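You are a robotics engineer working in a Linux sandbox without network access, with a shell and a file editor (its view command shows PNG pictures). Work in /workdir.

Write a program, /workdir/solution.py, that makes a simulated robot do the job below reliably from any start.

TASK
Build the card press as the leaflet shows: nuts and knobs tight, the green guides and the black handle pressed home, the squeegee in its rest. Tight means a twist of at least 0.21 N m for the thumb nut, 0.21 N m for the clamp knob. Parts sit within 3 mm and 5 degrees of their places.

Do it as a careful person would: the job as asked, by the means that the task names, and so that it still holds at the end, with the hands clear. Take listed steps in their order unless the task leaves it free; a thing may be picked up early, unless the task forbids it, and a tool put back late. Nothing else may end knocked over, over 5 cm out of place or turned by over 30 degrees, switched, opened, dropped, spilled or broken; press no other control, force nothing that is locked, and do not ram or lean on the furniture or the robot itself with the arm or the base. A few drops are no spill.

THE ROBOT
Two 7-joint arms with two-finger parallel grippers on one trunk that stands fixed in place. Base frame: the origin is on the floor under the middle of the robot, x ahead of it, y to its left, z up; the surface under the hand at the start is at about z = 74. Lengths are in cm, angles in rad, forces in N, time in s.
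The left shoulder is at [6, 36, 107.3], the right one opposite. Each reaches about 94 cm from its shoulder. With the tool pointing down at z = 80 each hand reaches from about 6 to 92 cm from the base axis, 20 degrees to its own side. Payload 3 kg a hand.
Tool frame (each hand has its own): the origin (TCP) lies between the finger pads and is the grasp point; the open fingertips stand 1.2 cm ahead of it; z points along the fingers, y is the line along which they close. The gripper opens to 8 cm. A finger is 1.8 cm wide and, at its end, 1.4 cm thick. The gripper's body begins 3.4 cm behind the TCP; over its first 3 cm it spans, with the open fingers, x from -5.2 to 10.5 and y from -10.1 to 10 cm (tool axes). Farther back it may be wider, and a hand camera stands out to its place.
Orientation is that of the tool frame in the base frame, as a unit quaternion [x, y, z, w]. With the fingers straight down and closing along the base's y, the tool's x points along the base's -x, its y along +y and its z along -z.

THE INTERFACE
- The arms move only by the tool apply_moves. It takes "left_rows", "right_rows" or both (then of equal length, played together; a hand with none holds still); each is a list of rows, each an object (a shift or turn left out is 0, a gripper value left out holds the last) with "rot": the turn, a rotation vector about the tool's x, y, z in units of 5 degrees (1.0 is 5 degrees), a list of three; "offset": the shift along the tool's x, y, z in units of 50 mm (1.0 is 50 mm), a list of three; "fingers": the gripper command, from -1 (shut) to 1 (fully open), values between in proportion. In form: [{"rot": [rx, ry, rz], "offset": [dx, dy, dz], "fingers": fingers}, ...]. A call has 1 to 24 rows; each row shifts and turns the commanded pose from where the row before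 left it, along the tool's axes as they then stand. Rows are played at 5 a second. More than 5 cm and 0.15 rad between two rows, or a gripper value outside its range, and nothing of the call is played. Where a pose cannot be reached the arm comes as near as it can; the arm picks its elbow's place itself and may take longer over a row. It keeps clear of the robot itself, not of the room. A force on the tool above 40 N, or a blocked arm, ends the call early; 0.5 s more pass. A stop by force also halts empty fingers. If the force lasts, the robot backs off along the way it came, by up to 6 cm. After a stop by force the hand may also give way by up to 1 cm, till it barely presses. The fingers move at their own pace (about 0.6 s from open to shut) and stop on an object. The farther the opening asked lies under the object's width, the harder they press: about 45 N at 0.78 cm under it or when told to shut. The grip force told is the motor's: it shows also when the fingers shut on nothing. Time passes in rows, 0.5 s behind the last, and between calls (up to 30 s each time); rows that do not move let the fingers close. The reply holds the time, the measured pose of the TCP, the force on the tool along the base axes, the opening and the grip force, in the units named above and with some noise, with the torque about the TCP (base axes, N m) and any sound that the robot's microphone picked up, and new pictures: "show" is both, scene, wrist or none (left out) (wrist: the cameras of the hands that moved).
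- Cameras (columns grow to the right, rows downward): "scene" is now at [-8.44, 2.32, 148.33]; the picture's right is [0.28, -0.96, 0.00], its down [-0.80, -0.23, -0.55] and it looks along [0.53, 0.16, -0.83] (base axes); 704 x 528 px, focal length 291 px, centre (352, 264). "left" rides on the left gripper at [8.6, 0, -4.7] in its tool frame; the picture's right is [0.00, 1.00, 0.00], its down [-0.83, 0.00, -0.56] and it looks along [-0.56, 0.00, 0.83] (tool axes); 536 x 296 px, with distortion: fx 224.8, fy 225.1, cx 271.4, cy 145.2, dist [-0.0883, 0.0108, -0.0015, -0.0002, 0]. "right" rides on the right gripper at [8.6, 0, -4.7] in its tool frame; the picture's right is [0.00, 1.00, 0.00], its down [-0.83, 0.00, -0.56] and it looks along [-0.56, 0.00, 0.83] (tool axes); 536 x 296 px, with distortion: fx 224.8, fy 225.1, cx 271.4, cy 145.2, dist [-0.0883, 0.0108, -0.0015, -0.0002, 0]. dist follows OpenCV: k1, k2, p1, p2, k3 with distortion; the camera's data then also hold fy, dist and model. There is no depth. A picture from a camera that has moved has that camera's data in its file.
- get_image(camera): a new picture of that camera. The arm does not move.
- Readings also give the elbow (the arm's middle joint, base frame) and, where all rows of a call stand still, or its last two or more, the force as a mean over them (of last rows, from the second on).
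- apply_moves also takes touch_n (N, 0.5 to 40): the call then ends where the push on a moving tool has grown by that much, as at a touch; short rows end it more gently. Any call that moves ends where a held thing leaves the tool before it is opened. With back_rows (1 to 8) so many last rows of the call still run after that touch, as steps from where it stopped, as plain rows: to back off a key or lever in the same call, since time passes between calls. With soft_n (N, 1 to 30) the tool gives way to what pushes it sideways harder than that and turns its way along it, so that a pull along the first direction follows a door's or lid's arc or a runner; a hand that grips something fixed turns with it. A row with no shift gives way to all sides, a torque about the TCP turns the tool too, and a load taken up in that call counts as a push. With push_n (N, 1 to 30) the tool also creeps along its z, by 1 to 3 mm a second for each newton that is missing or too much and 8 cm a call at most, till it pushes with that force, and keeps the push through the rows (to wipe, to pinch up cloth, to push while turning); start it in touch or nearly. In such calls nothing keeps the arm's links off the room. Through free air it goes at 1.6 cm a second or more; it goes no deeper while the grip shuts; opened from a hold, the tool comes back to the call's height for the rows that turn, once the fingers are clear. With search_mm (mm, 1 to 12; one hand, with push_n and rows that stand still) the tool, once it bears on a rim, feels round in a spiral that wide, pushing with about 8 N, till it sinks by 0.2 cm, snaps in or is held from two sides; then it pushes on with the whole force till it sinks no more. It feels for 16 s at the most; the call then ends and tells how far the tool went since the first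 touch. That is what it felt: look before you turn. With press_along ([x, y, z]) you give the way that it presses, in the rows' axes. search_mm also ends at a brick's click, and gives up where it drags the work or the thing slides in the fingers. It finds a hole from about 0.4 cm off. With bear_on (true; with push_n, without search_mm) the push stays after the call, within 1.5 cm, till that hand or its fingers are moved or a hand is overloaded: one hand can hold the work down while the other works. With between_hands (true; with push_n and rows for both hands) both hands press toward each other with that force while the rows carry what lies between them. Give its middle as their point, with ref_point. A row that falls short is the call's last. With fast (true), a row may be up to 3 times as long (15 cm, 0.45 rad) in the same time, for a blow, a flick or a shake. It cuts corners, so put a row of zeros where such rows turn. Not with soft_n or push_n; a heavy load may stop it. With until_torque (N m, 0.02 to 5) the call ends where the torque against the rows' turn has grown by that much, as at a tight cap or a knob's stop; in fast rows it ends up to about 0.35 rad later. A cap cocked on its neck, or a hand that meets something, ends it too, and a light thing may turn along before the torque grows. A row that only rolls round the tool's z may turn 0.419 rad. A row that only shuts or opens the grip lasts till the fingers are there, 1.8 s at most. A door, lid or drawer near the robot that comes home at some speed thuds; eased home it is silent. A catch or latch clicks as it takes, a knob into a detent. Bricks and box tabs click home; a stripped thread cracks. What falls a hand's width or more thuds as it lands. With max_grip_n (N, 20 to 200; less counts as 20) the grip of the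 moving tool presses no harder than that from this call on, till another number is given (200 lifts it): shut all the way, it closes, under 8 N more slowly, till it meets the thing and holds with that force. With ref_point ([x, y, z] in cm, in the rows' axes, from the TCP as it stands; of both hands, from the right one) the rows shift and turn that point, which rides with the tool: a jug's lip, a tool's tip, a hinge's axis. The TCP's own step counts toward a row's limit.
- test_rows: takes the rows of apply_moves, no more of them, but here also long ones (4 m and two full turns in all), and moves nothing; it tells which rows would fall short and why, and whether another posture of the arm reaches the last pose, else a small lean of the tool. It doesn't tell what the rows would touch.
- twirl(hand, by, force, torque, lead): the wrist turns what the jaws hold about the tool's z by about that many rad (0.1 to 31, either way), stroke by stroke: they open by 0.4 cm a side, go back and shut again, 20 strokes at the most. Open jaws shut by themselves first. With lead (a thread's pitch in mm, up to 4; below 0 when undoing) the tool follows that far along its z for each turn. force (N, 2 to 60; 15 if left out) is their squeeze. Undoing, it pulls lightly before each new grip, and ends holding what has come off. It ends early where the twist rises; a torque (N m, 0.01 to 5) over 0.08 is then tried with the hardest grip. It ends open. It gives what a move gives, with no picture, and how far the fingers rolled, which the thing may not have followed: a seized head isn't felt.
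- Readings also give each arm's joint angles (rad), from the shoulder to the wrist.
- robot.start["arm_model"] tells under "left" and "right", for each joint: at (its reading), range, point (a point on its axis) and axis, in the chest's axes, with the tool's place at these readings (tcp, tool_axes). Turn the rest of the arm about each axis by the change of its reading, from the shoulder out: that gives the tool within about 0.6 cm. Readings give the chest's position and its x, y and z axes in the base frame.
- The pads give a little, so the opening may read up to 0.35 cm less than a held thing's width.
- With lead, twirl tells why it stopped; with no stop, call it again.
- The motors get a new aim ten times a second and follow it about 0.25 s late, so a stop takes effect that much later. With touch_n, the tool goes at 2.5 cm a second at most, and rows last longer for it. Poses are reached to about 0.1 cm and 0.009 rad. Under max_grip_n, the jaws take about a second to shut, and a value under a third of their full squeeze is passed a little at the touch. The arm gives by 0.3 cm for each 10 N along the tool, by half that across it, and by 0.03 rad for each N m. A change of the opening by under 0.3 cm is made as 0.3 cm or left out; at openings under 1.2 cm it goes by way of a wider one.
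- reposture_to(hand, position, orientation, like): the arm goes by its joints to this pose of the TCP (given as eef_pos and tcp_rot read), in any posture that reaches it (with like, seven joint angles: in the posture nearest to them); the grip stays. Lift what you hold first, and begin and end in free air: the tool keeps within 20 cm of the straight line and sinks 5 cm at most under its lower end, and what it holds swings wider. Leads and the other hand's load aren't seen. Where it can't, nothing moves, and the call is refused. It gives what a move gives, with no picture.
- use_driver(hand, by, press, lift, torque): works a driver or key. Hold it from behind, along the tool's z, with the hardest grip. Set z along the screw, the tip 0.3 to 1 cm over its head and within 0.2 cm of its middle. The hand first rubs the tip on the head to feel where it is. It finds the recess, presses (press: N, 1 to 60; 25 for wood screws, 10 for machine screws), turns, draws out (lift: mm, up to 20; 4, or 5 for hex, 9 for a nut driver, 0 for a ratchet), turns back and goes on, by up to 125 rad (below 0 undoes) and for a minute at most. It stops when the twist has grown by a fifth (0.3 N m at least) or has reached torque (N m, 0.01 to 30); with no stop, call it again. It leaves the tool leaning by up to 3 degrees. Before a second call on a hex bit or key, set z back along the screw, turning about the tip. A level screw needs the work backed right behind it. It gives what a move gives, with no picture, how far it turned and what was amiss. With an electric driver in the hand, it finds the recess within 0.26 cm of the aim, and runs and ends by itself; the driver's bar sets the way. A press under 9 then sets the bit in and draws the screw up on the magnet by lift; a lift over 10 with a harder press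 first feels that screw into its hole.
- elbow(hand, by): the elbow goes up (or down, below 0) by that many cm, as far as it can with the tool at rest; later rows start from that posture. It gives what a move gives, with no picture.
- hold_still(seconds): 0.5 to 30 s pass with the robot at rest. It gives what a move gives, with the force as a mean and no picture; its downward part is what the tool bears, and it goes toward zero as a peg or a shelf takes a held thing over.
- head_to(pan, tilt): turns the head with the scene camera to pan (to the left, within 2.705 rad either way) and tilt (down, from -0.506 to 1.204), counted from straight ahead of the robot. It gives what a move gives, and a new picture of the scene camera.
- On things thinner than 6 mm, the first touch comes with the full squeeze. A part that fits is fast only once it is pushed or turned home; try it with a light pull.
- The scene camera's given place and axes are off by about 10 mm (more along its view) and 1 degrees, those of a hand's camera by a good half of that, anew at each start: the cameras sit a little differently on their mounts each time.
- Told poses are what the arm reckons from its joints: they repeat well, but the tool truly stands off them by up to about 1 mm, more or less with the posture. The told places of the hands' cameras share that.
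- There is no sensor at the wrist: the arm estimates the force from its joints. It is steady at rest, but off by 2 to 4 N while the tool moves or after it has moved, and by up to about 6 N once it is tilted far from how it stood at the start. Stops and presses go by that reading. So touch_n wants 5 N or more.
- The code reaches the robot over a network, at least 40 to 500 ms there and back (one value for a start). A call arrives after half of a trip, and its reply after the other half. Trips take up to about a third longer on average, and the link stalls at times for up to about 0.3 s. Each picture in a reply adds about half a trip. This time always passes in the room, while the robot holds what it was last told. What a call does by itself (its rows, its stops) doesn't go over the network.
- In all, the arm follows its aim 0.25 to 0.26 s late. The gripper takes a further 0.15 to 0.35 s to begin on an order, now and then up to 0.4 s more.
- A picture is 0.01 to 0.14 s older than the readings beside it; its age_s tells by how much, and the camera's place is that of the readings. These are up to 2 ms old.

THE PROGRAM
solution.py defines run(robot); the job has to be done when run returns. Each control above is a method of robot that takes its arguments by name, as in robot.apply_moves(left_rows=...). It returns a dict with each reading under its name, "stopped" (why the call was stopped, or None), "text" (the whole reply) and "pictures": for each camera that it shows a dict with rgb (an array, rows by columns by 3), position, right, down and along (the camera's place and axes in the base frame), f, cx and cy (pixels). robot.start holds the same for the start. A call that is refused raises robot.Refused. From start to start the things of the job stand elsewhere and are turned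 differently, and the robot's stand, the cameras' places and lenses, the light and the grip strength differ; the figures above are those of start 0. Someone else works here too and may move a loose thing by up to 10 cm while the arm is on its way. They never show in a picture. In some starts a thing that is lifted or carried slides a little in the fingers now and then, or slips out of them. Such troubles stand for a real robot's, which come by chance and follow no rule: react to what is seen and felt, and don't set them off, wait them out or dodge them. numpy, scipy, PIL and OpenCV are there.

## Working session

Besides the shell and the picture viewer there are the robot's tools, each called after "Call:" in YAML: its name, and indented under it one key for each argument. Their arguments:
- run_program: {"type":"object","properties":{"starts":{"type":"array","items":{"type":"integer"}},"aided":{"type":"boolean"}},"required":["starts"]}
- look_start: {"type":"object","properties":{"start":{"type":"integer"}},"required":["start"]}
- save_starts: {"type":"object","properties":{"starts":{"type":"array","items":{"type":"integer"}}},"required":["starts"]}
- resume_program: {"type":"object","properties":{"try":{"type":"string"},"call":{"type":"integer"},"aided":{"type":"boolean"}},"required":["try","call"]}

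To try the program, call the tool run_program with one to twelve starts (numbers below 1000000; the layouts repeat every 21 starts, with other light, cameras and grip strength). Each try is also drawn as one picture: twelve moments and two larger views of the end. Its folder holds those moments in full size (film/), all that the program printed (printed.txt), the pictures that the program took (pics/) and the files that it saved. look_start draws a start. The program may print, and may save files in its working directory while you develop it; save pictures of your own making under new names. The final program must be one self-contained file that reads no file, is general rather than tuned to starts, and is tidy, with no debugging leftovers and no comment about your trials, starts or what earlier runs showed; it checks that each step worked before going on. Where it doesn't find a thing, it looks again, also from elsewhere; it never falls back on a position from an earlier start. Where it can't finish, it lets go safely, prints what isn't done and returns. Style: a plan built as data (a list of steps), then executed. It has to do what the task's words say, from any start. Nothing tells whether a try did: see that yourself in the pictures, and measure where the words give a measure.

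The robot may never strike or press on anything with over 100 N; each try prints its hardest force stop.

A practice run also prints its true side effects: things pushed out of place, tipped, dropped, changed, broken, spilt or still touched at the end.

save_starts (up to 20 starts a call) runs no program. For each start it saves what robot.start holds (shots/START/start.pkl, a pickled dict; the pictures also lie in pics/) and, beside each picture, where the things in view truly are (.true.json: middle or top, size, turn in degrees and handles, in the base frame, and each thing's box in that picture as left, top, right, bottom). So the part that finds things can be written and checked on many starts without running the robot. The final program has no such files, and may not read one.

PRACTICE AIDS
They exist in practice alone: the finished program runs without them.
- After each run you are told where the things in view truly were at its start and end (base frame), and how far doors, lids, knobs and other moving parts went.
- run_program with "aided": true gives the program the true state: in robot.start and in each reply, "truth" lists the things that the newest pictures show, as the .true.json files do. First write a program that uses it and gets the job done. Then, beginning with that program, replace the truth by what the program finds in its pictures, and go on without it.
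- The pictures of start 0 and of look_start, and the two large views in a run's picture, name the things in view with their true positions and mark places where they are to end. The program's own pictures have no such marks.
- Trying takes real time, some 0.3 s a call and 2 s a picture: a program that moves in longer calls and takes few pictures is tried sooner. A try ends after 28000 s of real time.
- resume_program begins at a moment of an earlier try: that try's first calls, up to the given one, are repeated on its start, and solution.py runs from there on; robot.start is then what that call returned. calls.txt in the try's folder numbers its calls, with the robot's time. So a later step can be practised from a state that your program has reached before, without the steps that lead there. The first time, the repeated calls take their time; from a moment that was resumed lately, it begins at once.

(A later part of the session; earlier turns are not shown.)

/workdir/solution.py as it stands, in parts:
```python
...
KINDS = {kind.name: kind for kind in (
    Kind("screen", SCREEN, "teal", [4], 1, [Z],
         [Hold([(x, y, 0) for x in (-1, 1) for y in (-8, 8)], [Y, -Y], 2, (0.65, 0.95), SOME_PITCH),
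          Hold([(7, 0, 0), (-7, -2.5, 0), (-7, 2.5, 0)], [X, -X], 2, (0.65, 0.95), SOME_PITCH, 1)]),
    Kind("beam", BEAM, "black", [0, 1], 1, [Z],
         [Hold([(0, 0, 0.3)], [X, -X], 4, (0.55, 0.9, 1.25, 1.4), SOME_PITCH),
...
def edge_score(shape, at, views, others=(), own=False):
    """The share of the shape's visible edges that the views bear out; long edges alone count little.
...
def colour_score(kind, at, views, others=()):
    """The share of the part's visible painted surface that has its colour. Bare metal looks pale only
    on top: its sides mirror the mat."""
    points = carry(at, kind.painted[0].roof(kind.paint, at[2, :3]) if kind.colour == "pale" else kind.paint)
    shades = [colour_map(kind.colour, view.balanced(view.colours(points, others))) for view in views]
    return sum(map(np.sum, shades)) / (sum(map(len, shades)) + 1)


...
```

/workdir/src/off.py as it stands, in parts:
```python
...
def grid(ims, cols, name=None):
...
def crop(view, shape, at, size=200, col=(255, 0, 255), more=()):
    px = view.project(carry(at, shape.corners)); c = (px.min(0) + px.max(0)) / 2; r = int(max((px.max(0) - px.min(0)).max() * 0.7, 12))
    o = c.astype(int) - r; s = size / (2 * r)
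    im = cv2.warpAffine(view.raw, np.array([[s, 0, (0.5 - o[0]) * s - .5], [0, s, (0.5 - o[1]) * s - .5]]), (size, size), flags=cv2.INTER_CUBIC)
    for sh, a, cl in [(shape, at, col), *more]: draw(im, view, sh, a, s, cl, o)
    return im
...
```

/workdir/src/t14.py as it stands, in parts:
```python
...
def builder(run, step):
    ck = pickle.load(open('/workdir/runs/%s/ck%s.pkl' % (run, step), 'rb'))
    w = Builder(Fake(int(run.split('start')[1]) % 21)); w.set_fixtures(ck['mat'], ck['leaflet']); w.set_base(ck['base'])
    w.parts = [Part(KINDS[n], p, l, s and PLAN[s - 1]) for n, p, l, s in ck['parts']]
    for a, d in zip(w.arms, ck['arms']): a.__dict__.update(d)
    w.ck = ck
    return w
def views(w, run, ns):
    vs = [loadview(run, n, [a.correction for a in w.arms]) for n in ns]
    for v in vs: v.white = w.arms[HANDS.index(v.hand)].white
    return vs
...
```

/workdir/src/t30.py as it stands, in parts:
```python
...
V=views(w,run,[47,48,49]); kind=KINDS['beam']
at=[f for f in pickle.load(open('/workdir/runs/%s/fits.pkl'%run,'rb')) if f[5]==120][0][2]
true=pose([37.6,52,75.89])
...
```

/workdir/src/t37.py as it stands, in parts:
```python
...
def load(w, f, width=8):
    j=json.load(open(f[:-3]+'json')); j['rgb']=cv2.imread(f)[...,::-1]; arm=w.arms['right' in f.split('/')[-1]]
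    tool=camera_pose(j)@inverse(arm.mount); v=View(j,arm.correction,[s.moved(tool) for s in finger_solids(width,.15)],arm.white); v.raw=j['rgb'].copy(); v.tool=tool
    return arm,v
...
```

```bash
cd /workdir/src && cat t14.py; cat dev_pre.py | head -80; cat c_view.py; grep -n "SQUEEGEE" -A4 b_model.py | head -30
```

```text
from off import *
import solution, time, resource, tracemalloc
class Fake:
    def __init__(s, k): s.start = pickle.load(open('/workdir/shots/%d/start.pkl' % k, 'rb'))
def builder(run, step):
    ck = pickle.load(open('/workdir/runs/%s/ck%s.pkl' % (run, step), 'rb'))
    w = Builder(Fake(int(run.split('start')[1]) % 21)); w.set_fixtures(ck['mat'], ck['leaflet']); w.set_base(ck['base'])
    w.parts = [Part(KINDS[n], p, l, s and PLAN[s - 1]) for n, p, l, s in ck['parts']]
    for a, d in zip(w.arms, ck['arms']): a.__dict__.update(d)
    w.ck = ck
    return w
def views(w, run, ns):
    vs = [loadview(run, n, [a.correction for a in w.arms]) for n in ns]
    for v in vs: v.white = w.arms[HANDS.index(v.hand)].white
    return vs
if __name__ == '__main__':
    print(resource.getrusage(0).ru_maxrss / 1e3)
    w = builder('018_start9', 4)
    at = [f for f in pickle.load(open('/workdir/runs/018_start9/fits.pkl', 'rb')) if f[5] == 542][0][2]
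    t = time.time(); tracemalloc.start(); print(rough_grasp(w.arms, KINDS['cover'], at, w.heights())[0], time.time() - t, tracemalloc.get_traced_memory()[1] / 1e6, resource.getrusage(0).ru_maxrss / 1e3, len(FINGER_POINTS), len(PALM_POINTS))
    for n, k in KINDS.items():
        tracemalloc.reset_peak(); t = time.time(); h = Handling(w, k, w.base @ [s for s in PLAN if s.name == n][0].place, w.heights()); h.first_grasp(pose([45, -10, 78]), w.heights())
        print(n, len(k.grasps) * len(k.symmetries), '%.1fs %.0fMB' % (time.time() - t, tracemalloc.get_traced_memory()[1] / 1e6))


import pickle as _pk, time as _tm, os as _os
np.set_printoptions(precision=2, suppress=True, linewidth=220)
_D = dict(n=0, calls=0, t0=_tm.time(), clock=0, log=None, truth={})
def dbg(*a):
    if _D['log'] is None: _D['log'] = open('log.txt', 'w', buffering=1) if __name__ != '__main__' and not _os.environ.get('OFFLINE') else __import__('sys').stdout
    print('[%d %.0f %.0f]' % (_D['calls'], _D['clock'], _tm.time() - _D['t0']), *[round(float(x), 2) if isinstance(x, (float, np.floating)) else x for x in a], file=_D['log'])
def dbg_view(arm, picture, reply):
    if _os.environ.get('OFFLINE'): return
    _os.makedirs('views', exist_ok=True)
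    arm.view.n = _D['n']; _D['truth'] = reply.get('truth') or []
    p = dict(picture); p['png'] = cv2.imencode('.png', p.pop('rgb'))[1]
    _pk.dump(dict(picture=p, hand=arm.hand, tool=arm.pose, width=arm.width, correction=arm.correction, truth=reply.get('truth'), mount=arm.mount), open('views/%03d.pkl' % _D['n'], 'wb'))
    _D['n'] += 1
def dbg_call(arm, what, options):
    _D['calls'] += 1
    lines = arm.text.split('\n')
    for l in lines:
        if l.startswith('clock'): _D['clock'] = float(l.split(':')[1])
    extra = [l for l in lines if not l.startswith(('clock', 'left_', 'right_', 'chest', 'head', 'left joints', 'right joints'))]
    dbg('   ', arm.hand[0], what, {k: round(float(v), 2) if isinstance(v, float) else v for k, v in options.items() if v is not None and k != 'show'} or '', 'v%d' % (_D['n'] - 1) if 'show' in options else '', arm.pose[:3, 3], 'e', arm.pose[:3, 3] - arm.aim[:3, 3], turn_vector(arm.pose @ inverse(arm.aim)).round(1), 'F', arm.force.round(0), 'T', arm.torque, 'w', arm.width, round(arm.squeeze), 'J%.0f/%.0f/%.0f' % tuple(arm.joints[:3]), *extra)
def dbg_save(name, data):
    if not _os.environ.get('OFFLINE'): _pk.dump(data, open(name + '.pkl', 'wb'))
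def P(at):
    return '%s tilt %.1f/%.0f yaw %.1f' % (at[:3, 3], angle(at[:3, 2], Z), heading(at[:3, 2]), heading(at[:3, 0]))
_ALT = []
def dbg_alt(score, at):
    if _os.environ.get('OFFLINE'): _ALT.append((score, at))
def dbg_plan(h, arm, grasp, costs, tools, at):
    g = h.kind.grasps[grasp]
    dbg('plan', h.kind.name, P(at), '->', HANDS[arm], 'cost %.1f direct %.1f' % (costs.min(), h.direct[arm, grasp]), 'grasp', g[:3, 3], 'off %.0f w %.1f' % (angle(g[:3, 2], -Z), h.kind.widths[grasp]), 'tooltilt %.0f yaw %.0f' % (tilt(tools[arm, grasp]), heading(-tools[arm, grasp][:3, 0])))
_FITS = []
def dbg_fit(label, kind, at, views, score):
    if at is not None:
        _FITS.append((label, kind.name, at, [v.n for v in views], score, _D['calls'])); dbg_save('fits', _FITS)
def dbg_measure(w, part, score, at, views, others):
    dbg_fit('measure', part.kind, at if at is not None else part.pose, views, score)
    if at is None: return dbg('measure', part.kind.name, 'nothing')
    dbg('measure', part.kind.name, score, np.array([rating(part.kind, at, [v], others) for v in views]), P(at), 'moved', (at - part.pose)[:3, 3], 'mid', carry(at, part.kind.middle))
def dbg_grip(arm, at, score, view, scores):
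    dbg_fit('grip', arm.load.kind, at, [view], score)
    g = inverse(arm.pose) @ at
    dbg('grip', arm.load.kind.name, scores, g[:3, 3], 'change', (g - arm.grip)[:3, 3], turn_vector(g @ inverse(arm.grip)).round(1))
def dbg_checkpoint(w, number):
    state = dict(number=number, calls=_D['calls'], n=_D['n'], base=w.base, mat=w.mat, leaflet=w.leaflet, parts=[(p.kind.name, p.pose, p.last_seen, p.seated and 1 + [s is p.seated for s in _PLAN].index(True)) for p in w.parts],
                 arms=[dict(correction=a.correction, white=a.white, mounts=[np.mean(a.mounts, 0)] * 20, mount=a.mount, aim=a.aim) for a in w.arms], model=(w.robot.start['arm_model'], w.robot.start['chest position']))
    state['survey'] = [v.n for _, v in w.first_survey]; state['dir'] = _D.get('dir', _os.getcwd())
    dbg_save('ck%d' % number, state); dbg_save('base', (w.base, [a.correction for a in w.arms])); dbg('memory', __import__('resource').getrusage(0).ru_maxrss // 1000); dbg('=== STEP', number, _PLAN[number].name)
def dbg_restore(w):
    state = _pk.loads(__import__('base64').b64decode(_RESUME))
    w.set_fixtures(state['mat'], state['leaflet']); w.set_base(state['base']); _D['calls'] = state['calls']
    w.parts = [Part(KINDS[n], p, l, s and _PLAN[s - 1]) for n, p, l, s in state['parts']]
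    for a, d in zip(w.arms, state['arms']): a.__dict__.update(d)
    w.first_survey = []; _D['dir'] = state.get('dir')
    for n in state.get('survey', []):
        d = _pk.load(open('%s/views/%03d.pkl' % (state['dir'], n), 'rb')); p = dict(d['picture']); p['rgb'] = cv2.imdecode(p['png'], 1); a = w.arms[HANDS.index(d['hand'])]
        w.first_survey.append((a, View(p, a.correction, [s.moved(d['tool']) for s in finger_solids(d['width'], 0.15)], a.white))); w.first_survey[-1][1].n = n
def dbg_true(name, near):
    t = [t for t in _D['truth'] if name in t['name']]
    return min(t, key=lambda t: length(np.subtract(t['centre'], near))) if t else {}
def dbg_keys(reply):
    if 'strokes' in reply['text']: dbg('keys', [k for k in reply if not k.startswith(('left', 'right', 'chest'))])
def dbg_read(arm, reading, reply):
    arm.force, arm.torque, arm.squeeze, arm.text = reading("ft_force"), reading("ft_torque"), float(reading("gripper_force")), reply["text"]


# ---------------------------------------------------------------- pictures

def camera_pose(picture):
    axes = np.stack([picture[name] for name in ("right", "down", "along")], 1)
    return pose(picture["position"], Rotation.from_matrix(axes).as_matrix())


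class View:
    """A picture with the pose of its camera, and the solids of the hand that took it."""

    def __init__(self, picture, correction=np.eye(4), hand_solids=(), white=None):
        self.told = camera_pose(picture)
        self.pose = self.told @ correction
        self.hand_solids = list(hand_solids)
        self.focal = np.array([picture["f"], picture.get("fy", picture["f"])])
        self.middle = np.array([picture["cx"], picture["cy"]])
        self.dist = np.array(picture.get("dist", np.zeros(5)), float)
        self.rgb = cv2.GaussianBlur(np.asarray(picture["rgb"], np.float32), (0, 0), 0.6)
        self.size = np.array(self.rgb.shape[1::-1])
        self.white = white
        self.labels, self.known = {}, (None, None)

    @property
    def eye(self):
        return self.pose[:3, 3]

    def project(self, points):
        local = (points - self.eye) @ self.pose[:3, :3]
        flat = np.clip(local[..., :2] / np.maximum(local[..., 2:], 0.05), -3, 3)
        x, y = flat[..., 0], flat[..., 1]
        k1, k2, p1, p2 = self.dist[:4]
        square = x * x + y * y
        gain = 1 + k1 * square + k2 * square ** 2
        bent = np.stack([x * gain + 2 * p1 * x * y + p2 * (square + 2 * x * x),
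                         y * gain + 2 * p2 * x * y + p1 * (square + 2 * y * y)], -1)
        return bent * self.focal + self.middle

    def rays(self, pixels):
        flat = (np.reshape(pixels, (-1, 1, 2)) - self.middle) / self.focal
        flat = cv2.undistortPoints(flat, np.eye(3), self.dist)[:, 0]
        return unit(np.c_[flat, np.ones(len(flat))] @ self.pose[:3, :3].T)

    def at_height(self, pixels, z):
        rays = self.rays(pixels)
        return self.eye + rays * (z - self.eye[2]) / np.minimum(rays[:, 2:], -0.01)

    def shows(self, points, others=()):
        """Which points are in the picture and hidden neither by the hand nor by other solids."""
        pixels = self.project(points)
        shown = ((pixels > 2) & (pixels < self.size - 3)).all(1)
        if shown.any():
            middle = points[shown].mean(0)
            spread, sight = length(points[shown] - middle).max(), self.eye - middle
            for solid in [*self.hand_solids, *others]:
                along = np.clip((solid.centre - middle) @ sight / (sight @ sight), 0, 1)
                if length(middle + along * sight - solid.centre) < solid.radius + spread:
                    shown[shown] = ~solid.hides(points[shown], self.eye)
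        return shown

    def sample(self, pixels, image=None, method=cv2.INTER_CUBIC):
        return cv2.remap(self.rgb if image is None else image, np.asarray(pixels, np.float32), None,
                         method, borderMode=cv2.BORDER_REPLICATE)

    def colours(self, points, others=()):
        """The colours of those of the points that show."""
        return self.sample(self.project(points)[None])[0][self.shows(points, others)]

    def balanced(self, rgb):
        """Colours in shares of white. Where a warm colour is overexposed, its red is made up."""
        red, green, blue = np.moveaxis(rgb / self.white, -1, 0)
        clipped = (rgb[..., 0] > 249) & (blue < 0.92 * green)
        return np.stack([np.maximum(red, 1.25 * green * clipped), green, blue], -1)

    def unexplained(self, solids):
        """A mask of the pixels that lie on no edge of these solids."""
        if self.known[0] is not solids:
            mask = np.ones(self.size[::-1], np.uint8)
            for solid in solids:
                points = solid.shape.points[solid.shape.seen_from(self.eye)]
                columns, rows = np.rint(self.project(points[self.shows(points, solids)])).astype(int).T
                mask[rows, columns] = 0
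            self.known = solids, cv2.erode(mask, np.ones((5, 5), np.uint8))
        return self.known[1]

    def patches(self, colour):
        """The numbered patches of a colour."""
        if colour not in self.labels:
            mask = (colour_map(colour, self.balanced(self.rgb)) > 0.5).astype(np.uint8)
            self.labels[colour] = cv2.connectedComponents(cv2.medianBlur(mask, 3), ltype=cv2.CV_16U)[1]
        return self.labels[colour]

    @cached_property
    def feather(self):
        """A weight for each pixel that fades at the picture's rim and at the fingers."""
        free = np.pad(np.ones(self.size[::-1] - 2, np.uint8), 1)
        for solid in self.hand_solids:
            cv2.fillConvexPoly(free, cv2.convexHull(self.project(solid.corners).astype(np.int32)), 0)
        return np.clip((cv2.distanceTransform(free, cv2.DIST_L2, 3) - 3) / 25, 0, 1)[..., None] ** 2


class Trace:
    """The edge points of a shape in one view, each matched to the nearest clear edge there."""

    def __init__(self, view, shape, at, reach, others=()):
        self.view = view
        index = shape.seen_from(carry(inverse(at), view.eye))
        shown = view.shows(carry(at, shape.points[index]), others)
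        self.share = shape.weights[index[shown]].sum() / (shape.weights[index].sum() + 1e-9)
        self.index = index[shown]
        self.points = shape.points[self.index]
        pixels = view.project(carry(at, self.points))
        run = view.project(carry(at, self.points + 0.01 * shape.tangents[self.index])) - pixels
        self.normals = unit(run)[:, ::-1] * [1, -1]
        self.extent = shape.weights[self.index] * np.minimum(length(run) / 0.12, 1)
        self.targets, self.weights, self.support = pixels, self.extent, self.extent
        if len(pixels):
            self.match(pixels, unit(run), reach)

    def match(self, pixels, tangents, reach):
        steps = np.arange(-reach - 1, reach + 1.01, 0.5)
        line = pixels[:, None] + steps[:, None] * self.normals[:, None]
        before, after = (self.view.sample(line + side * tangents[:, None]) for side in (-0.6, 0.6))
        colours = (before + after) / 2
        across = length(colours[:, 2:] - colours[:, :-2])
        along = length(after - before)[:, 1:-1] / 1.2
        steps = steps[1:-1]
        contrast = across / (3 + 0.05 * colours[:, 1:-1].mean(-1))
        clear = contrast ** 2 / (1 + contrast ** 2) * (across / (np.hypot(across, along) + 1e-6)) ** 6
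        peaks = np.zeros(across.shape, bool)
        peaks[:, 1:-1] = (across[:, 1:-1] >= across[:, :-2]) & (across[:, 1:-1] > across[:, 2:])
        merit = peaks * clear * contrast ** 0.3 * np.exp(-(steps / reach) ** 2)
        rows, best = np.arange(len(pixels)), np.clip(merit.argmax(1), 1, len(steps) - 2)
        low, top, high = (across[rows, best + k] for k in (-1, 0, 1))
        found = steps[best] + np.clip(0.25 * (high - low) / (2 * top - low - high + 1e-6), -0.3, 0.3)
        self.targets = pixels + found[:, None] * self.normals
        self.weights = self.extent * (peaks * clear)[rows, best]
        self.support = self.weights * np.exp(-(found / 1.1) ** 2)

    def misses(self, at):
        """How many pixels each point lies off its edge, with the shape at this pose."""
        return ((self.view.project(carry(at, self.points)) - self.targets) * self.normals).sum(1)


def robust_step(misses, weights, scale, pull, spread):
    """The step that best cancels misses(step); a prior of that spread draws it toward pull."""
    count = len(pull)
    now = misses(np.zeros(count))
    slope = np.stack([(misses(0.01 * axis) - now) / 0.01 for axis in np.eye(count)], 1)
    prior, step = 1 / np.square(spread), np.zeros(count)
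    for width in (2 * scale, scale, scale):
        weighted = slope.T * weights / (1 + ((now + slope @ step) / width) ** 2) ** 2
        step = np.linalg.solve(weighted @ slope + np.diag(prior), prior * pull - weighted @ now)
    return step


def fit(shape, start, views, reaches=(5, 4, 3, 2, 1.5), spread=(2, 20), others=(), within=np.eye(4)):
    """The pose near the start at which the shape's edges meet those in the views. With a pose of the
    shape within a frame, the start and the spread are those of that frame."""
    at, spread = start, np.repeat(spread, 6 // len(spread))
    for reach in reaches if views else ():
        traces = [Trace(view, shape, at @ within, reach, others) for view in views]

        def misses(step):
            moved = nudged(at, step) @ within
            return np.concatenate([trace.misses(moved) for trace in traces])
        weights = np.concatenate([trace.weights for trace in traces])
        at = nudged(at, robust_step(misses, weights, 0.6 * reach, difference(at, start), spread))
    return at @ within


def edge_score(shape, at, views, others=(), own=False):
    """The share of the shape's visible edges that the views bear out; long edges alone count little.
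    With own, edges that the other solids account for do not count."""
    traces = [Trace(view, shape, at, 1.5, others) for view in views]
    if max((trace.share for trace in traces), default=0) < 0.1:
        return 0.0
    support, extent, crosswise = np.hstack([
        np.array([trace.support, trace.extent, shape.crosswise[trace.index]])
        * (trace.view.sample(trace.targets[None], trace.view.unexplained(others)) if own else 1)
        for trace in traces if len(trace.index)])
    return min(support.sum() / (extent.sum() + 1), 1.5 * (support @ crosswise + 2) / (extent @ crosswise + 3))
56:SQUEEGEE = Shape([Solid([oblong((-w, w), (-4.95, 4.95), z) for z, w in ((-2, 0.76), (1.95, 0.76))]),
57-                  box((-0.3, 0.3), (-4.95, 4.95), (-3.5, -2))], spacing=0.35)
58-
59-
60-# ---------------------------------------------------------------- the hand, in the tool's frame
```

```bash
cd /workdir/src && cat g_plan.py h_skill.py
```

```text
# ---------------------------------------------------------------- choosing grasps

STEEPEST = 58
REGRASP = 12
# How much wider than a part the fingers open, the room around them, and the cost of not having it.
GAPES = (0.4, 0, np.inf), (0.7, 0.15, 6), (1.4, 0.45, 1.5)


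def tilt(tools):
    return angle(tools[..., :3, 2], -Z)


def finger_room(tools, widths, heights, within=0):
    return heights.headroom(tools, finger_points(widths), within) > 0.07


def room_cost(tools, widths, heights):
    """How cramped the hand is at each pose around a part of that width; infinite without room."""
    widths = np.broadcast_to(widths, len(tools))
    cost = np.where(tilt(tools) < STEEPEST, (tilt(tools) / 25) ** 2 + tilt(tools) / 25, np.inf)
    for lift, gape, within, penalty in [(0, 0, 0, np.inf), (1.5, *GAPES[0])] + [(0, *entry) for entry in GAPES]:
        left = np.flatnonzero(cost < np.inf)
        raised = shifted(tools[left], lift * way_up(tools[left]))
        cost[left[~finger_room(raised, widths[left] + gape, heights, within)]] += penalty
    for within, needed, penalty in ((0.45, 0.2, np.inf), (1.5, 0.6, 1.5)):
        left = np.flatnonzero(cost < np.inf)
        cost[left[heights.headroom(tools[left], PALM_POINTS, within) < needed]] += penalty
    return cost


def opening(tool, width, heights):
    """The widest opening around a part of that width for which there is room."""
    gapes = [gape for gape, within, _ in GAPES if finger_room(tool[None], width + gape, heights, within)[0]]
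    return min(8, width + max(gapes, default=GAPES[0][0]))


def pose_cost(arms, tools, widths, heights):
    """For each arm, the cost of working at each tool pose and of coming down to it."""
    room = room_cost(tools, widths, heights)
    free = np.flatnonzero(room < np.inf)
    costs = np.tile(room, (len(arms), 1))
    for arm, cost in zip(arms, costs):
        cost[free] += np.maximum(arm.strain(tools[free], heights), arm.strain(shifted(tools[free], 5 * Z), heights))
    return costs


def grasp_costs(arms, kind, at, heights, allowed=np.s_[:]):
    """By arm and grasp, for a part at this pose: the least cost, and the tool pose that has it."""
    tools = kind.tools(at)
    costs = np.full((len(arms), *tools.shape[:2]), np.inf)
    widths = np.repeat(kind.widths[allowed], tools.shape[1])
    flat = pose_cost(arms, tools[allowed].reshape(-1, 4, 4), widths, heights)
    costs[:, allowed] = flat.reshape(len(arms), -1, tools.shape[1])
    return costs.min(2), tools[np.arange(len(tools)), costs.argmin(2)]


def rough_grasp(arms, kind, at, heights):
    """The cost, the arm, the tool pose and the width of any grasp that gets hold of a part that lies
    awkwardly. The part may turn as the fingers shut."""
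    skin, options = carry(at, kind.skin), []
    points = [kind.middle, *(point for point in kind.hold_points if length(point) > 1.5)]
    for point, yaw, pitch, depth in itertools.product(points, range(0, 360, 10), SOME_PITCH, (0.25, 0.55, 0.85)):
        spot, rot = carry(at, point), tool_turn(yaw, pitch)
        along, across, _ = ((skin - spot) @ tool_turn(yaw)).T
        across = across[abs(along) < 1.6 + abs(pitch) / 30]
        tool = pose(spot + rot @ [0, (across.min() + across.max()) / 2, -depth], rot)
        options.append((tool, np.ptp(across), np.ptp(across) + length(point - kind.middle) + 6 * depth))
    tools, widths, costs = map(np.array, zip(*options))
    costs = np.where(widths < 7.4, costs, np.inf) + pose_cost(arms, tools, widths, heights)
    arm, best = np.unravel_index(costs.argmin(), costs.shape)
    dbg('rough', kind.name, costs.min(), HANDS[arm], widths[best], P(tools[best] @ pose(rot=DOWN)))
    return costs.min(), arms[arm], tools[best], widths[best]


def best_drag(arms, part, heights):
    """The cost, the arm, the tool pose and the shift with which the shut fingertips, set on top of a part,
    draw it out of a cramped spot or in from afar. Ways that have been tried count against a shift."""
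    skin, middle = carry(part.pose, part.kind.skin), carry(part.pose, part.kind.middle)

    def hindrance(shift):
        bumps = [np.maximum(0, heights.height(skin + share * shift, within) - skin[:, 2]).mean()
                 for share, within in ((0.25, 0), (0.5, 0), (0.75, 0), (1, 0), (1, 1.5))]
        off_table = heights.height(skin + 2.5 * shift).min() == 0
        far = 4 * ramp(min(length(middle + shift - arm.shoulder) for arm in arms), 88, 100)
        return (sum(bumps) + 9 * off_table + far + 0.02 * abs(shift @ part.pose[:3, part.kind.lengthwise])
                + sum(0.3 * ramp(angle(shift, tried), 60, 0) for tried in part.drags))
    shift = min(circle(3.5, 0, 16), key=hindrance)
    spots = carry(part.pose, part.kind.hold_points)[:, None] + np.vstack([0 * Z, circle(0.7, 0, 6)])
    tools = np.array([pose(spot, tool_turn(yaw, pitch)) for spot in spots.reshape(-1, 3)
                      for yaw in range(0, 360, 30) for pitch in (-45, -25, 0, 25, 45)])
    tools[:, 2, 3] -= HeightMap(part.solids()).headroom(tools, FINGER_POINTS, 0)
    costs = sum(pose_cost(arms, shifted(tools, share * shift), 0, heights) for share in (0, 0.5, 1))
    costs += 3 * length((tools[:, :3, 3] - middle)[:, :2])
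    arm, best = np.unravel_index(costs.argmin(), costs.shape)
    dbg('drag', part.kind.name, costs.min(), HANDS[arm], P(tools[best] @ pose(rot=DOWN)), middle, shift)
    return costs.min(), arms[arm], tools[best], shift


LEVEL = HeightMap([box((5, 65), (-30, 30), (0, 1))])
LEVEL_SPOT = np.array([35, 0, 1])


def release(kind, grip, width, up, highest=0.15):
    """The cost and the tool pose for letting go of a held part on a floor at the origin, so that it
    comes to lie with this direction of it up. It may hang that high over the floor."""
    ups = kind.symmetries[:, :3, :3] @ unit(up) @ grip[:3, :3].T
    up = ups[ups[:, 2].argmin()]
    lean = angle(up, -Z)
    if lean > STEEPEST + kind.slack:
        return np.inf, None
    slacks = np.linspace(0, min(lean, kind.slack), 3)
    tools = np.array([pose(rot=DOWN @ turn(unit(np.cross(up, -Z)) * (lean - slack))) for slack in slacks])
    below, fingers = (-(tools[:, 2, :3] @ points.T).min(1)
                      for points in (carry(grip, kind.shape.corners), finger_points(width + 1.4)))
    hang = np.clip(fingers + 0.1 - below, 0, highest)
    tools[:, 2, 3] = below + hang
    costs = room_cost(shifted(tools, LEVEL_SPOT), width, LEVEL) + slacks / 4 + 8 * hang
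    return costs.min(), tools[costs.argmin()]


class Handling:
    """The ways to bring a kind of part to its goal: in one grasp, or by setting it down in between
    to turn it over or to change hands."""

    def __init__(self, scene, kind, goal, heights):
        self.scene, self.arms, self.kind, self.goal = scene, scene.arms, kind, goal
        self.direct = grasp_costs(self.arms, kind, goal, heights, kind.fitting)[0]
        arrive = np.array([[release(kind, inverse(grasp), width, up)[0]
                            for grasp, width in zip(kind.grasps, kind.widths)] for up in kind.lies])
        leave = np.array([self.level_costs(rest) for rest in kind.rests])
        self.onward = self.direct + kind.costs
        for _ in kind.lies:
            self.from_rest = (leave + self.onward.min(0)).min(1)
            self.onward = np.minimum(self.direct, REGRASP + (arrive + self.from_rest[:, None]).min(0)) + kind.costs

    def level_costs(self, lying):
        """The cost of each grasp of the part as it lies on a free floor at the origin."""
        tools = self.kind.tools(shifted(lying, LEVEL_SPOT))
        widths = np.repeat(self.kind.widths, tools.shape[1])
        return room_cost(tools.reshape(-1, 4, 4), widths, LEVEL).reshape(len(tools), -1).min(1)

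    def first_grasp(self, at, heights):
        """The cost, the arm, the tool pose and the width of the best grasp of a part at this pose."""
        costs, tools = grasp_costs(self.arms, self.kind, at, heights, self.onward.min(0) < np.inf)
        costs += self.onward
        arm, grasp = np.unravel_index(costs.argmin(), costs.shape)
        dbg_plan(self, arm, grasp, costs, tools, at)
        return costs.min(), self.arms[arm], tools[arm, grasp], self.kind.widths[grasp]

    def goal_tool(self, arm):
        """The best tool pose that puts the held part at its goal; None if this grip will not do."""
        if self.kind.axial and angle(arm.grip[:3, 2], -Z) > 8:
            return None
        spins = np.array([pose(rot=turn(Z * spin)) for spin in range(0, 360, 10)])
        tools = self.goal @ (spins if self.kind.axial else self.kind.symmetries) @ inverse(arm.grip)
        costs = pose_cost([arm], shifted(tools, 0.1 * Z), arm.width, self.scene.heights())[0]
        return tools[costs.argmin()] if costs.min() < np.inf else None

    def resting_place(self, arm, aside):
        """The pose in which to let go of the held part so that a better grasp can follow. Put aside, it
        keeps its lie and stays off the base. Without room anywhere, it goes back to where it was."""
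        kind, heights = self.kind, self.scene.heights()
        places = np.array([pose(spot, turn(Z * yaw)) for spot in self.scene.free_spots(kind.shape.radius, aside)
                           for yaw in range(0, 360, 30)])
        options = []
        for up, onward in [(arm.source[2, :3], 99), *([] if aside else zip(kind.lies, self.from_rest))]:
            cost, tool = release(kind, arm.grip, arm.width, up, 0.6)
            if cost < np.inf and len(places):
                options.append((cost + onward, tool))
        for _, tool in sorted(options, key=lambda option: option[0]):
            costs = pose_cost([arm], places @ tool, arm.width, heights)[0]
            lying = kind.grounded(kind.levelled(tool @ arm.grip))
            likely = np.argsort(self.level_costs(lying) + self.onward.min(0))[:4]

            def total(number):
                onward = grasp_costs(self.arms, kind, places[number] @ lying, heights, likely)[0] + self.onward
                return costs[number] + min(99, onward.min())
            if costs.min() < np.inf:
                dbg('rest', P(lying))
                return places[min(np.argsort(costs)[:60], key=total)] @ tool @ arm.grip
        return arm.source


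# ---------------------------------------------------------------- handling parts

TWIST = 0.38


@dataclass
class Step:
    """A part and its place on the base. way: how far above that place it first meets what takes it;
    finish: what makes it fast; on: the earlier part that takes it; pitch: that of its thread, in mm."""
    name: str
    spot: tuple
    way: float
    finish: str = "lay"
    on: str = None
    yaw: float = 0
    pitch: float = 0

    @property
    def place(self):
        return pose(self.spot, turn(Z * self.yaw))


def upright(at):
    return pose(at[:3, 3], swing(at[:3, 2], np.sign(at[2, 2]) * Z) @ at[:3, :3])


def nearest_alike(kind, at, other):
    """Of the poses in which a part looks as at this one, the nearest to the other."""
    if kind.fold > 12:
        return pose(at[:3, 3], swing(other[:3, 2], at[:3, 2]) @ other[:3, :3])
    return min(at @ kind.symmetries, key=lambda alike: length(difference(other, alike)[3:]))


class Builder(Workplace):
    """Carries out the steps of the plan."""

    def prepare(self, plan):
        self.parts = [Part(KINDS[step.name]) for step in plan]
        self.find_base()
        self.calibrate()
        overview = self.overview(self.first_survey)
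        self.find_leaflet(overview)
        self.take_stock(overview, self.table + ANY_FLOOR[:1])
        for _ in range(2):
            self.look_again(self.parts)

    def carrier(self, step):
        return next((part for part in self.parts if part.kind.name == step.on and part.seated), None)

    def goal(self, step):
        """The place of a step's part, with the play of the part that takes it."""
        carrier = self.carrier(step)
        return (carrier.pose @ inverse(carrier.seated.place) if carrier else self.base) @ step.place

    def miss(self, part, step):
        """How far a part is off its place: sideways, upward, leaning and turned."""
        goal = self.base @ step.place
        off = difference(goal, nearest_alike(part.kind, part.pose, goal))
        dbg('miss', step.name, off, dbg_true(step.name, goal[:3, 3]).get('centre'))
        return length(off[:2]), off[2], length(off[3:5]), 0 if part.kind.axial else abs(off[5])

    def drag(self, part, heights):
        cost, arm, tool, shift = best_drag(self.arms, part, heights)
        part.drags += (shift,)
        if cost < np.inf:
            self.go(arm, shifted(tool, 2 * Z), 0)
            arm.move(shifted(tool, -0.5 * Z), 0.7, touch_n=5)
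            arm.move(shifted(arm.aim, shift - 0.25 * Z), 1.5, touch_n=18)
            part.pose = shifted(part.pose, 0.55 * shift)

    def follow(self, part, views, last):
        """Measure a part again with a last view from just over the grasp, and give the correction. The arm's
        own error changes with its posture, so the last view alone counts where it disagrees slightly."""
        kind, before, others = part.kind, part.pose, self.solids(part)
        self.measure(part, views + [last])
        part.pose = nearest_alike(kind, part.pose, before)
        change, score = difference(before, part.pose), rating(kind, part.pose, [last], others)
        dbg('follow', change, score)
        if score < 0.25:
            spot = pose(part.pose[:3, 3])
            slid = fit(kind.shape, spot, [last], (10, 7, 5, 3, 2, 1.5), (2, 2, 0.01, 0.01, 0.01, 5), others,
                       inverse(spot) @ part.pose)
            better = rating(kind, slid, [last], others)
            dbg('slid', difference(part.pose, slid), better)
            if better > score + 0.18 and length((slid - spot)[:3, 3]) < 0.7:
                part.pose, score = slid, better
        if length(change[:3]) > 0.6 or length(change[3:]) > 8 or score < 0.18:
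            raise Setback(f"the {kind.name} does not lie as it seemed to")
        return part.pose @ inverse(before)

    def grasp(self, part, handling, fumbled=False):
        """Measure a loose part and shut the fingers on it. Gives the arm, and whether the grasp is exact.
        A part is dragged instead if no grasp has room, or if rough ones have not made it lie better."""
        kind, heights = part.kind, self.heights(part)
        cost, arm, tool, width = handling.first_grasp(part.pose, heights)
        if cost == np.inf:
            arm, tool = self.nearer_arm(part.pose[:3, 3]), pose(rot=DOWN)
        views = self.look_around(arm, part, heading(-tool[:3, 0]))
        self.measure(part, views)
        cost, arm, tool, width = handling.first_grasp(part.pose, heights)
        exact = cost < np.inf
        if not exact:
            cost, arm, tool, width = rough_grasp(self.arms, kind, part.pose, heights)
            if cost == np.inf or fumbled:
                self.drag(part, heights)
                raise Setback(f"the fingers could not get at the {kind.name}")
        self.go(arm, shifted(tool, 3.2 * way_up(tool)), opening(tool, width, heights))
        tool = self.follow(part, views, arm.look()) @ tool
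        freely = arm.settle(shifted(tool, 2.5 * way_up(tool))) and arm.move(tool, 2.5, touch_n=8)
        if not freely and length((arm.pose - tool)[:3, 3]) > 0.15:
            arm.shunned.append(tool)
            raise Setback(f"the fingers met something on the way to the {kind.name}")
        arm.grip, arm.grip_score = inverse(arm.pose) @ part.pose, 0
        arm.open_to(0, max_grip_n=200)
        arm.load, arm.source, part.pose = part, part.pose, None
        return arm, exact

    def check_grip(self, arm):
        """See how the held part sits in the fingers. Gives the view, or None if the part fits it badly, or
        much worse than it fitted the one before."""
        kind, view = arm.load.kind, arm.look()
        if arm.width < 0.3:
            raise Setback(f"the {kind.name} is not in the fingers")
        fits = [fit(kind.shape, arm.pose, [view], (5, 4, 3, 2, 1.5), (0.1, 0.1, 0.01, 0.7, 0.7, 0.7), within=arm.grip)]
        fits += [fit(kind.shape, shifted(arm.pose, -slid * Z), [view], (9, 6, 4, 3, 2, 1.5), (0.5, 0.1, 0.5, 3, 10, 3),
                     within=arm.grip) for slid in (0, 0.5)]
        scores = [edge_score(kind.shape, at, [view]) for at in fits]
        best = np.argmax(np.add(scores, [0.15, 0, 0]))
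        dbg_grip(arm, fits[best], scores[best], view, np.array(scores))
        if scores[best] < max(0.33, 0.6 * arm.grip_score):
            return None
        arm.grip, arm.grip_score = inverse(arm.pose) @ fits[best], scores[best]
        view.hand_solids += [solid.moved(fits[best]) for solid in kind.shape.solids]
        return view

    def set_down(self, arm, lying):
        part = arm.load
        self.go(arm, shifted(lying @ inverse(arm.grip), 3 * Z))
        self.check_grip(arm)
        arm.move(shifted(lying @ inverse(arm.grip), 0.03 * Z), 2.5, touch_n=7)
        arm.let_go()
        part.pose = self.settled(part.kind, part.pose)
        arm.rise(3)

    def insert(self, arm, tool, step):
        """Bring the held part over its place, take aim again, and lower it as far as it goes."""
        carrier, within = self.carrier(step), inverse(self.goal(step)) @ tool @ arm.grip
        self.go(arm, shifted(tool, (step.way + 1.2) * Z))
        view = self.check_grip(arm)
        if not view:
            raise Setback(f"the {step.name} has shifted in the fingers")
        self.track_base([view])
        if carrier:
            shape, others = carrier.kind.shape, self.solids(carrier)
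            seen = fit(shape, carrier.pose, [view], (4, 3, 2, 1.5), (0.1, 0.1, 0.005, 1e-3, 1e-3, 0.2), others)
            dbg('carrier', difference(carrier.pose, seen), edge_score(shape, seen, [view], others))
            if edge_score(shape, seen, [view], others) > 0.55:
                carrier.pose = seen
        tool = self.goal(step) @ within @ inverse(arm.grip)
        entered = tool[2, 3] + {"lay": 0.3, "press": 0.5, "screw": 1, "clamp": 0.82}[step.finish]
        arm.settle(shifted(tool, (step.way + 0.3) * Z))
        arm.move(tool, 1.2, touch_n=9)
        dbg('inserted', difference(tool @ arm.grip, arm.pose @ arm.grip))
        if arm.pose[2, 3] > entered:
            arm.play([arm.aim] * 5, push_n=10, search_mm=3, press_along=(-arm.aim[2, :3]).tolist())
            dbg('searched', difference(tool @ arm.grip, arm.pose @ arm.grip))
            if step.finish == "lay":
                arm.move(tool, 1.2, touch_n=9)
        if arm.pose[2, 3] > entered or arm.width < 0.3:
            raise Setback(f"the {step.name} does not go in")

    def lay(self, arm, step):
        arm.let_go()

    def press(self, arm, step):
        """Push the part with the shut fingertips till it snaps home."""
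        part, snaps = arm.load, arm.snaps
        arm.let_go()
        part.pose[2, 3] = self.goal(step)[2, 3]
        top = pose(part.pose[:3, 3] + Z * (part.kind.shape.corners[:, 2].max() + 1.2), upright(arm.aim))
        self.go(arm, shifted(top, 1.2 * Z))
        arm.open_to(0)
        for force in (29, 34):
            arm.move(shifted(top, 0.7 * Z), 2)
            arm.move(shifted(top, -1.8 * Z), 0.6, touch_n=force)
            dbg('pressed', arm.pose[2, 3] - top[2, 3], arm.snaps - snaps)
            if arm.snaps > snaps:
                break

    def screw(self, arm, step):
        """Run a nut down its stud till it takes the twist asked."""
        part, seat = arm.load, self.goal(step)[2, 3]
        part.pose, arm.load = arm.pose @ arm.grip, None
        part.pose[2, 3] = seat
        arm.call("twirl", by=12, torque=TWIST, lead=step.pitch)
        for _ in range(7):
            if arm.stopped:
                break
            arm.move(upright(shifted(arm.aim, (seat + 0.85 - arm.aim[2, 3]) * Z)))
            arm.call("twirl", by=31, torque=TWIST, lead=0.1)
        slipped = re.search(r"at about ([\d.]+) N m", arm.stopped)
        if not ("torque asked" in arm.stopped or slipped and float(slipped[1]) > 0.75 * TWIST):
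            raise Setback(f"the {step.name} is not tight")

    def clamp(self, arm, step):
        """Screw a knob tight. That can shift the beam along its bearings: ease it back by the knob."""
        knob = arm.load
        self.screw(arm, step)
        tool, width = upright(arm.aim), arm.width
        for _ in range(3):
            arm.rise(3)
            self.inspect(arm, knob, heading(-tool[:3, 0]))
            shift = step.spot[1] - carry(inverse(self.base), carry(knob.pose, knob.kind.middle))[1]
            dbg('bar off', -shift, dbg_true('clamp bar', tool[:3, 3]).get('centre'), dbg_true('beam', tool[:3, 3]).get('centre'), dbg_true('small screen', tool[:3, 3]).get('centre'), dbg_true('nut', tool[:3, 3]).get('centre'), dbg_true('knob', tool[:3, 3]).get('yaw'))
            if not 0.12 < abs(shift) < 0.45:
                break
            tool[:2, 3] = knob.pose[:2, 3]
            self.go(arm, shifted(tool, 3 * Z), width)
            if arm.settle(shifted(tool, 2.5 * Z)) and arm.move(tool, 2.5, touch_n=8):
                arm.open_to(0)
                arm.ease(shift * self.base[:3, 1])
                arm.open_to(width)

    def bring(self, part, step):
        """Put a part into its place, turning it over or changing hands as needed. Gives the arm."""
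        handling = Handling(self, part.kind, self.goal(step), self.heights(part))
        fumbles = 0
        for _ in range(6):
            aside, above, lean, _ = self.miss(part, step)
            arm, exact = self.grasp(part, handling, fumbles > 1)
            fumbles += not exact
            if step.finish != "lay" and aside < 0.8 and above < step.way - 0.4 and lean < 12:
                return arm
            arm.rise(3)
            known = exact and self.check_grip(arm)
            tool = handling.goal_tool(arm) if known else None
            if tool is not None:
                self.insert(arm, tool, step)
                return arm
            self.set_down(arm, handling.resting_place(arm, aside=not known))
        raise Setback(f"the {step.name} would not turn the right way up")

    def choose(self, step):
        """The part for a step: one that lies on the base already, or else the handiest."""
        kind = KINDS[step.name]
        loose = [part for part in self.parts if part.kind is kind and not part.seated]
        if all(part.pose is None for part in loose) and not self.look_again(loose[:1]):
            raise Setback(f"a {kind.name} is not to be seen")
        handling = Handling(self, kind, self.goal(step), self.heights())
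        return min((part for part in loose if part.pose is not None),
                   key=lambda part: (not self.over_base(part.pose[:3, 3], 0.5),
                                     handling.first_grasp(part.pose, self.heights(part))[0]))

    def clear_base(self, but):
        """Take loose parts that have come to lie on the base off it."""
        for part in self.parts:
            if part is not but and not part.seated and part.pose is not None and self.over_base(part.pose[:3, 3], 0.5):
                handling = Handling(self, part.kind, self.base @ part.kind.rests[0], self.ground)
                arm, _ = self.grasp(part, handling)
                arm.rise(3)
                self.set_down(arm, handling.resting_place(arm, aside=True))

    def inspect(self, arm, part, yaw):
        views = self.look_around(arm, part, yaw)
        self.track_base(views)
        self.measure(part, views)

    def sits(self, arm, part, step, yaw):
        self.inspect(arm, part, yaw)
        aside, above, lean, turned = self.miss(part, step)
        dbg('RESULT', step.name, np.array([aside, above, lean, turned]))
        allowed = 0.24 if step.finish == "lay" and part.placings < 3 else 0.38
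        return aside < allowed and abs(above) < 0.3 and max(lean, turned) < 4.5

    def build(self, step):
        part = self.choose(step)
        self.clear_base(but=part)
        arm = self.bring(part, step)
        getattr(self, step.finish)(arm, step)
        part.placings += 1
        arm.rise(3)
        yaw = heading(-arm.aim[:3, 0])
        if not (self.sits(arm, part, step, yaw) or self.sits(arm, part, step, yaw + 120)):
            raise Setback(f"the {step.name} does not sit in its place")
        goal = self.goal(step)
        part.pose, part.seated = upright(nearest_alike(part.kind, part.pose, goal)), step
        part.pose[2, 3] = goal[2, 3]

    def free_hands(self):
        """Lift the hands clear, and put what they still hold back where it was."""
        for arm in self.arms:
            if arm.load:
                arm.look()
                if arm.width < 0.3:
                    arm.load = None
            if arm.aim[2, 3] < self.table + 12:
                arm.rise(3)
            if arm.load:
                self.set_down(arm, arm.source)

    def recover(self):
        self.free_hands()
        self.review()
```

```bash
cd /workdir/src && export OMP_NUM_THREADS=1 OPENBLAS_NUM_THREADS=1 && cat a_geom.py dev_pre.py [b-k]_*.py > ../dev/solution.py && cat off.py | head -60; cat > t50.py <<'E'
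from t14 import *
run='039_start447'
w = builder(run, 16)
fs = [f for f in pickle.load(open('/workdir/runs/%s/fits.pkl'%run, 'rb')) if f[1]=='squeegee' and f[0]=='measure']
ims=[]
for f in fs[2:9]:
    vs = views(w, run, f[3]); k = KINDS['squeegee']
    print(f[5], f[3], round(f[4],2), 'colour', [round(colour_score(k, f[2], [v]),2) for v in vs], 'edge', [round(edge_score(k.shape, f[2], [v]),2) for v in vs])
E
python3 t50.py
```

```text
import os, sys, pickle, glob, json
os.environ['OFFLINE']='1'
sys.path.insert(0,'/workdir/dev')
from solution import *
def loadview(run, n, corr=None):
    d = pickle.load(open('/workdir/runs/%s/views/%03d.pkl' % (run, n), 'rb'))
    p = dict(d['picture']); p['rgb'] = cv2.imdecode(p['png'], 1)
    if os.environ.get('GAIN'): p['rgb'] = np.clip(p['rgb'] * float(os.environ['GAIN']), 0, 255).astype(np.uint8)
    c = d['correction'] if corr is None else corr[HANDS.index(d['hand'])]
    v = View(p, c, [s.moved(d['tool']) for s in finger_solids(d['width'], 0.15)])
    v.raw = p['rgb']; v.tool = d['tool']; v.hand = d['hand']; v.truth = d['truth']; v.n = n; v.width = d['width']; v.mount = d['mount']
    return v
def loadrun(run):
    base, corr = pickle.load(open('/workdir/runs/%s/base.pkl' % run, 'rb'))[:2]
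    n = len(glob.glob('/workdir/runs/%s/views/*.pkl' % run))
    if os.path.exists('/workdir/runs/%s/ck0.pkl' % run): n = 33; base = pickle.load(open('/workdir/runs/%s/ck0.pkl' % run, 'rb'))['base']
    return base, corr, [loadview(run, k, corr) for k in range(n)]
def grid(ims, cols, name=None):
    h = max(i.shape[0] for i in ims); w = max(i.shape[1] for i in ims)
    rows = -(-len(ims) // cols); out = np.zeros((rows * h, cols * w, 3), np.uint8)
    for k, i in enumerate(ims):
        i = np.clip(i, 0, 255).astype(np.uint8)
        if i.ndim == 2: i = np.dstack([i] * 3)
        out[k // cols * h:k // cols * h + i.shape[0], k % cols * w:k % cols * w + i.shape[1]] = i
    if name: cv2.imwrite('/workdir/v/%s.png' % name, out[..., ::-1])
    return out
def tag(im, text, at=(3, 14), col=(255, 255, 0)):
    im = np.ascontiguousarray(np.clip(im, 0, 255).astype(np.uint8))
    cv2.putText(im, str(text), at, 0, 0.45, (0, 0, 0), 3); cv2.putText(im, str(text), at, 0, 0.45, col, 1); return im
def draw(im, view, shape, at, s=1, col=(255, 0, 255), origin=(0, 0)):
    index = shape.seen_from(carry(inverse(at), view.eye))
    pts = carry(at, shape.points[index]); pts = pts[view.shows(pts)] if len(pts) else pts
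    for x, y in (view.project(pts) - origin + 0.5) * s:
        cv2.circle(im, (int(x), int(y)), 0 if s < 3 else 1, col, -1)
    return im
def crop(view, shape, at, size=200, col=(255, 0, 255), more=()):
    px = view.project(carry(at, shape.corners)); c = (px.min(0) + px.max(0)) / 2; r = int(max((px.max(0) - px.min(0)).max() * 0.7, 12))
    o = c.astype(int) - r; s = size / (2 * r)
    im = cv2.warpAffine(view.raw, np.array([[s, 0, (0.5 - o[0]) * s - .5], [0, s, (0.5 - o[1]) * s - .5]]), (size, size), flags=cv2.INTER_CUBIC)
    for sh, a, cl in [(shape, at, col), *more]: draw(im, view, sh, a, s, cl, o)
    return im
RUNS = {k: ('009_start%d' if k < 12 else '010_start%d') % k for k in range(21)}; RUNS.update({12: '011_start12', 17: '015_start17'})
def run_of(k): return RUNS.get(k) or os.path.basename(sorted(glob.glob('/workdir/runs/*_start%d' % k))[-1])
def truth(views):
    out = {}
    for v in views:
        for t in v.truth or []: out[(t['name'], tuple(t['centre']))] = t
    return list(out.values())
720 [241, 242] 0.47 colour [np.float32(0.99), np.float32(0.99)] edge [np.float64(0.59), np.float64(0.52)]
724 [243, 244] 0.53 colour [np.float32(0.99), np.float32(0.99)] edge [np.float64(0.59), np.float64(0.64)]
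726 [243, 244, 245] 0.53 colour [np.float32(0.99), np.float32(0.99), np.float32(0.99)] edge [np.float64(0.57), np.float64(0.64), np.float64(0.62)]
741 [248, 249] 0.34 colour [np.float32(0.92), np.float32(0.99)] edge [np.float64(0.34), np.float64(0.44)]
782 [268, 269] 0.36 colour [np.float32(0.99), np.float32(0.99)] edge [np.float64(0.44), np.float64(0.41)]
786 [270, 271] 0.36 colour [np.float32(0.99), np.float32(0.96)] edge [np.float64(0.44), np.float64(0.38)]
828 [290, 291] 0.36 colour [np.float32(0.99), np.float32(0.99)] edge [np.float64(0.45), np.float64(0.41)]
```

```bash
cd /workdir/src && export OMP_NUM_THREADS=1 OPENBLAS_NUM_THREADS=1 && cat > t50.py <<'E'
from t14 import *
run='039_start447'
w = builder(run, 16)
fs = [f for f in pickle.load(open('/workdir/runs/%s/fits.pkl'%run, 'rb')) if f[1]=='squeegee' and f[0]=='measure']
ims=[]
for f in [fs[0], fs[3], fs[5], fs[6]]:
    vs = views(w, run, f[3]); k = KINDS['squeegee']
    for v in vs[:2]:
        ims.append(crop(v, k.shape, f[2], 440))
grid(ims, 4, 'a')
E
python3 t50.py
```

```text
(no output)
```

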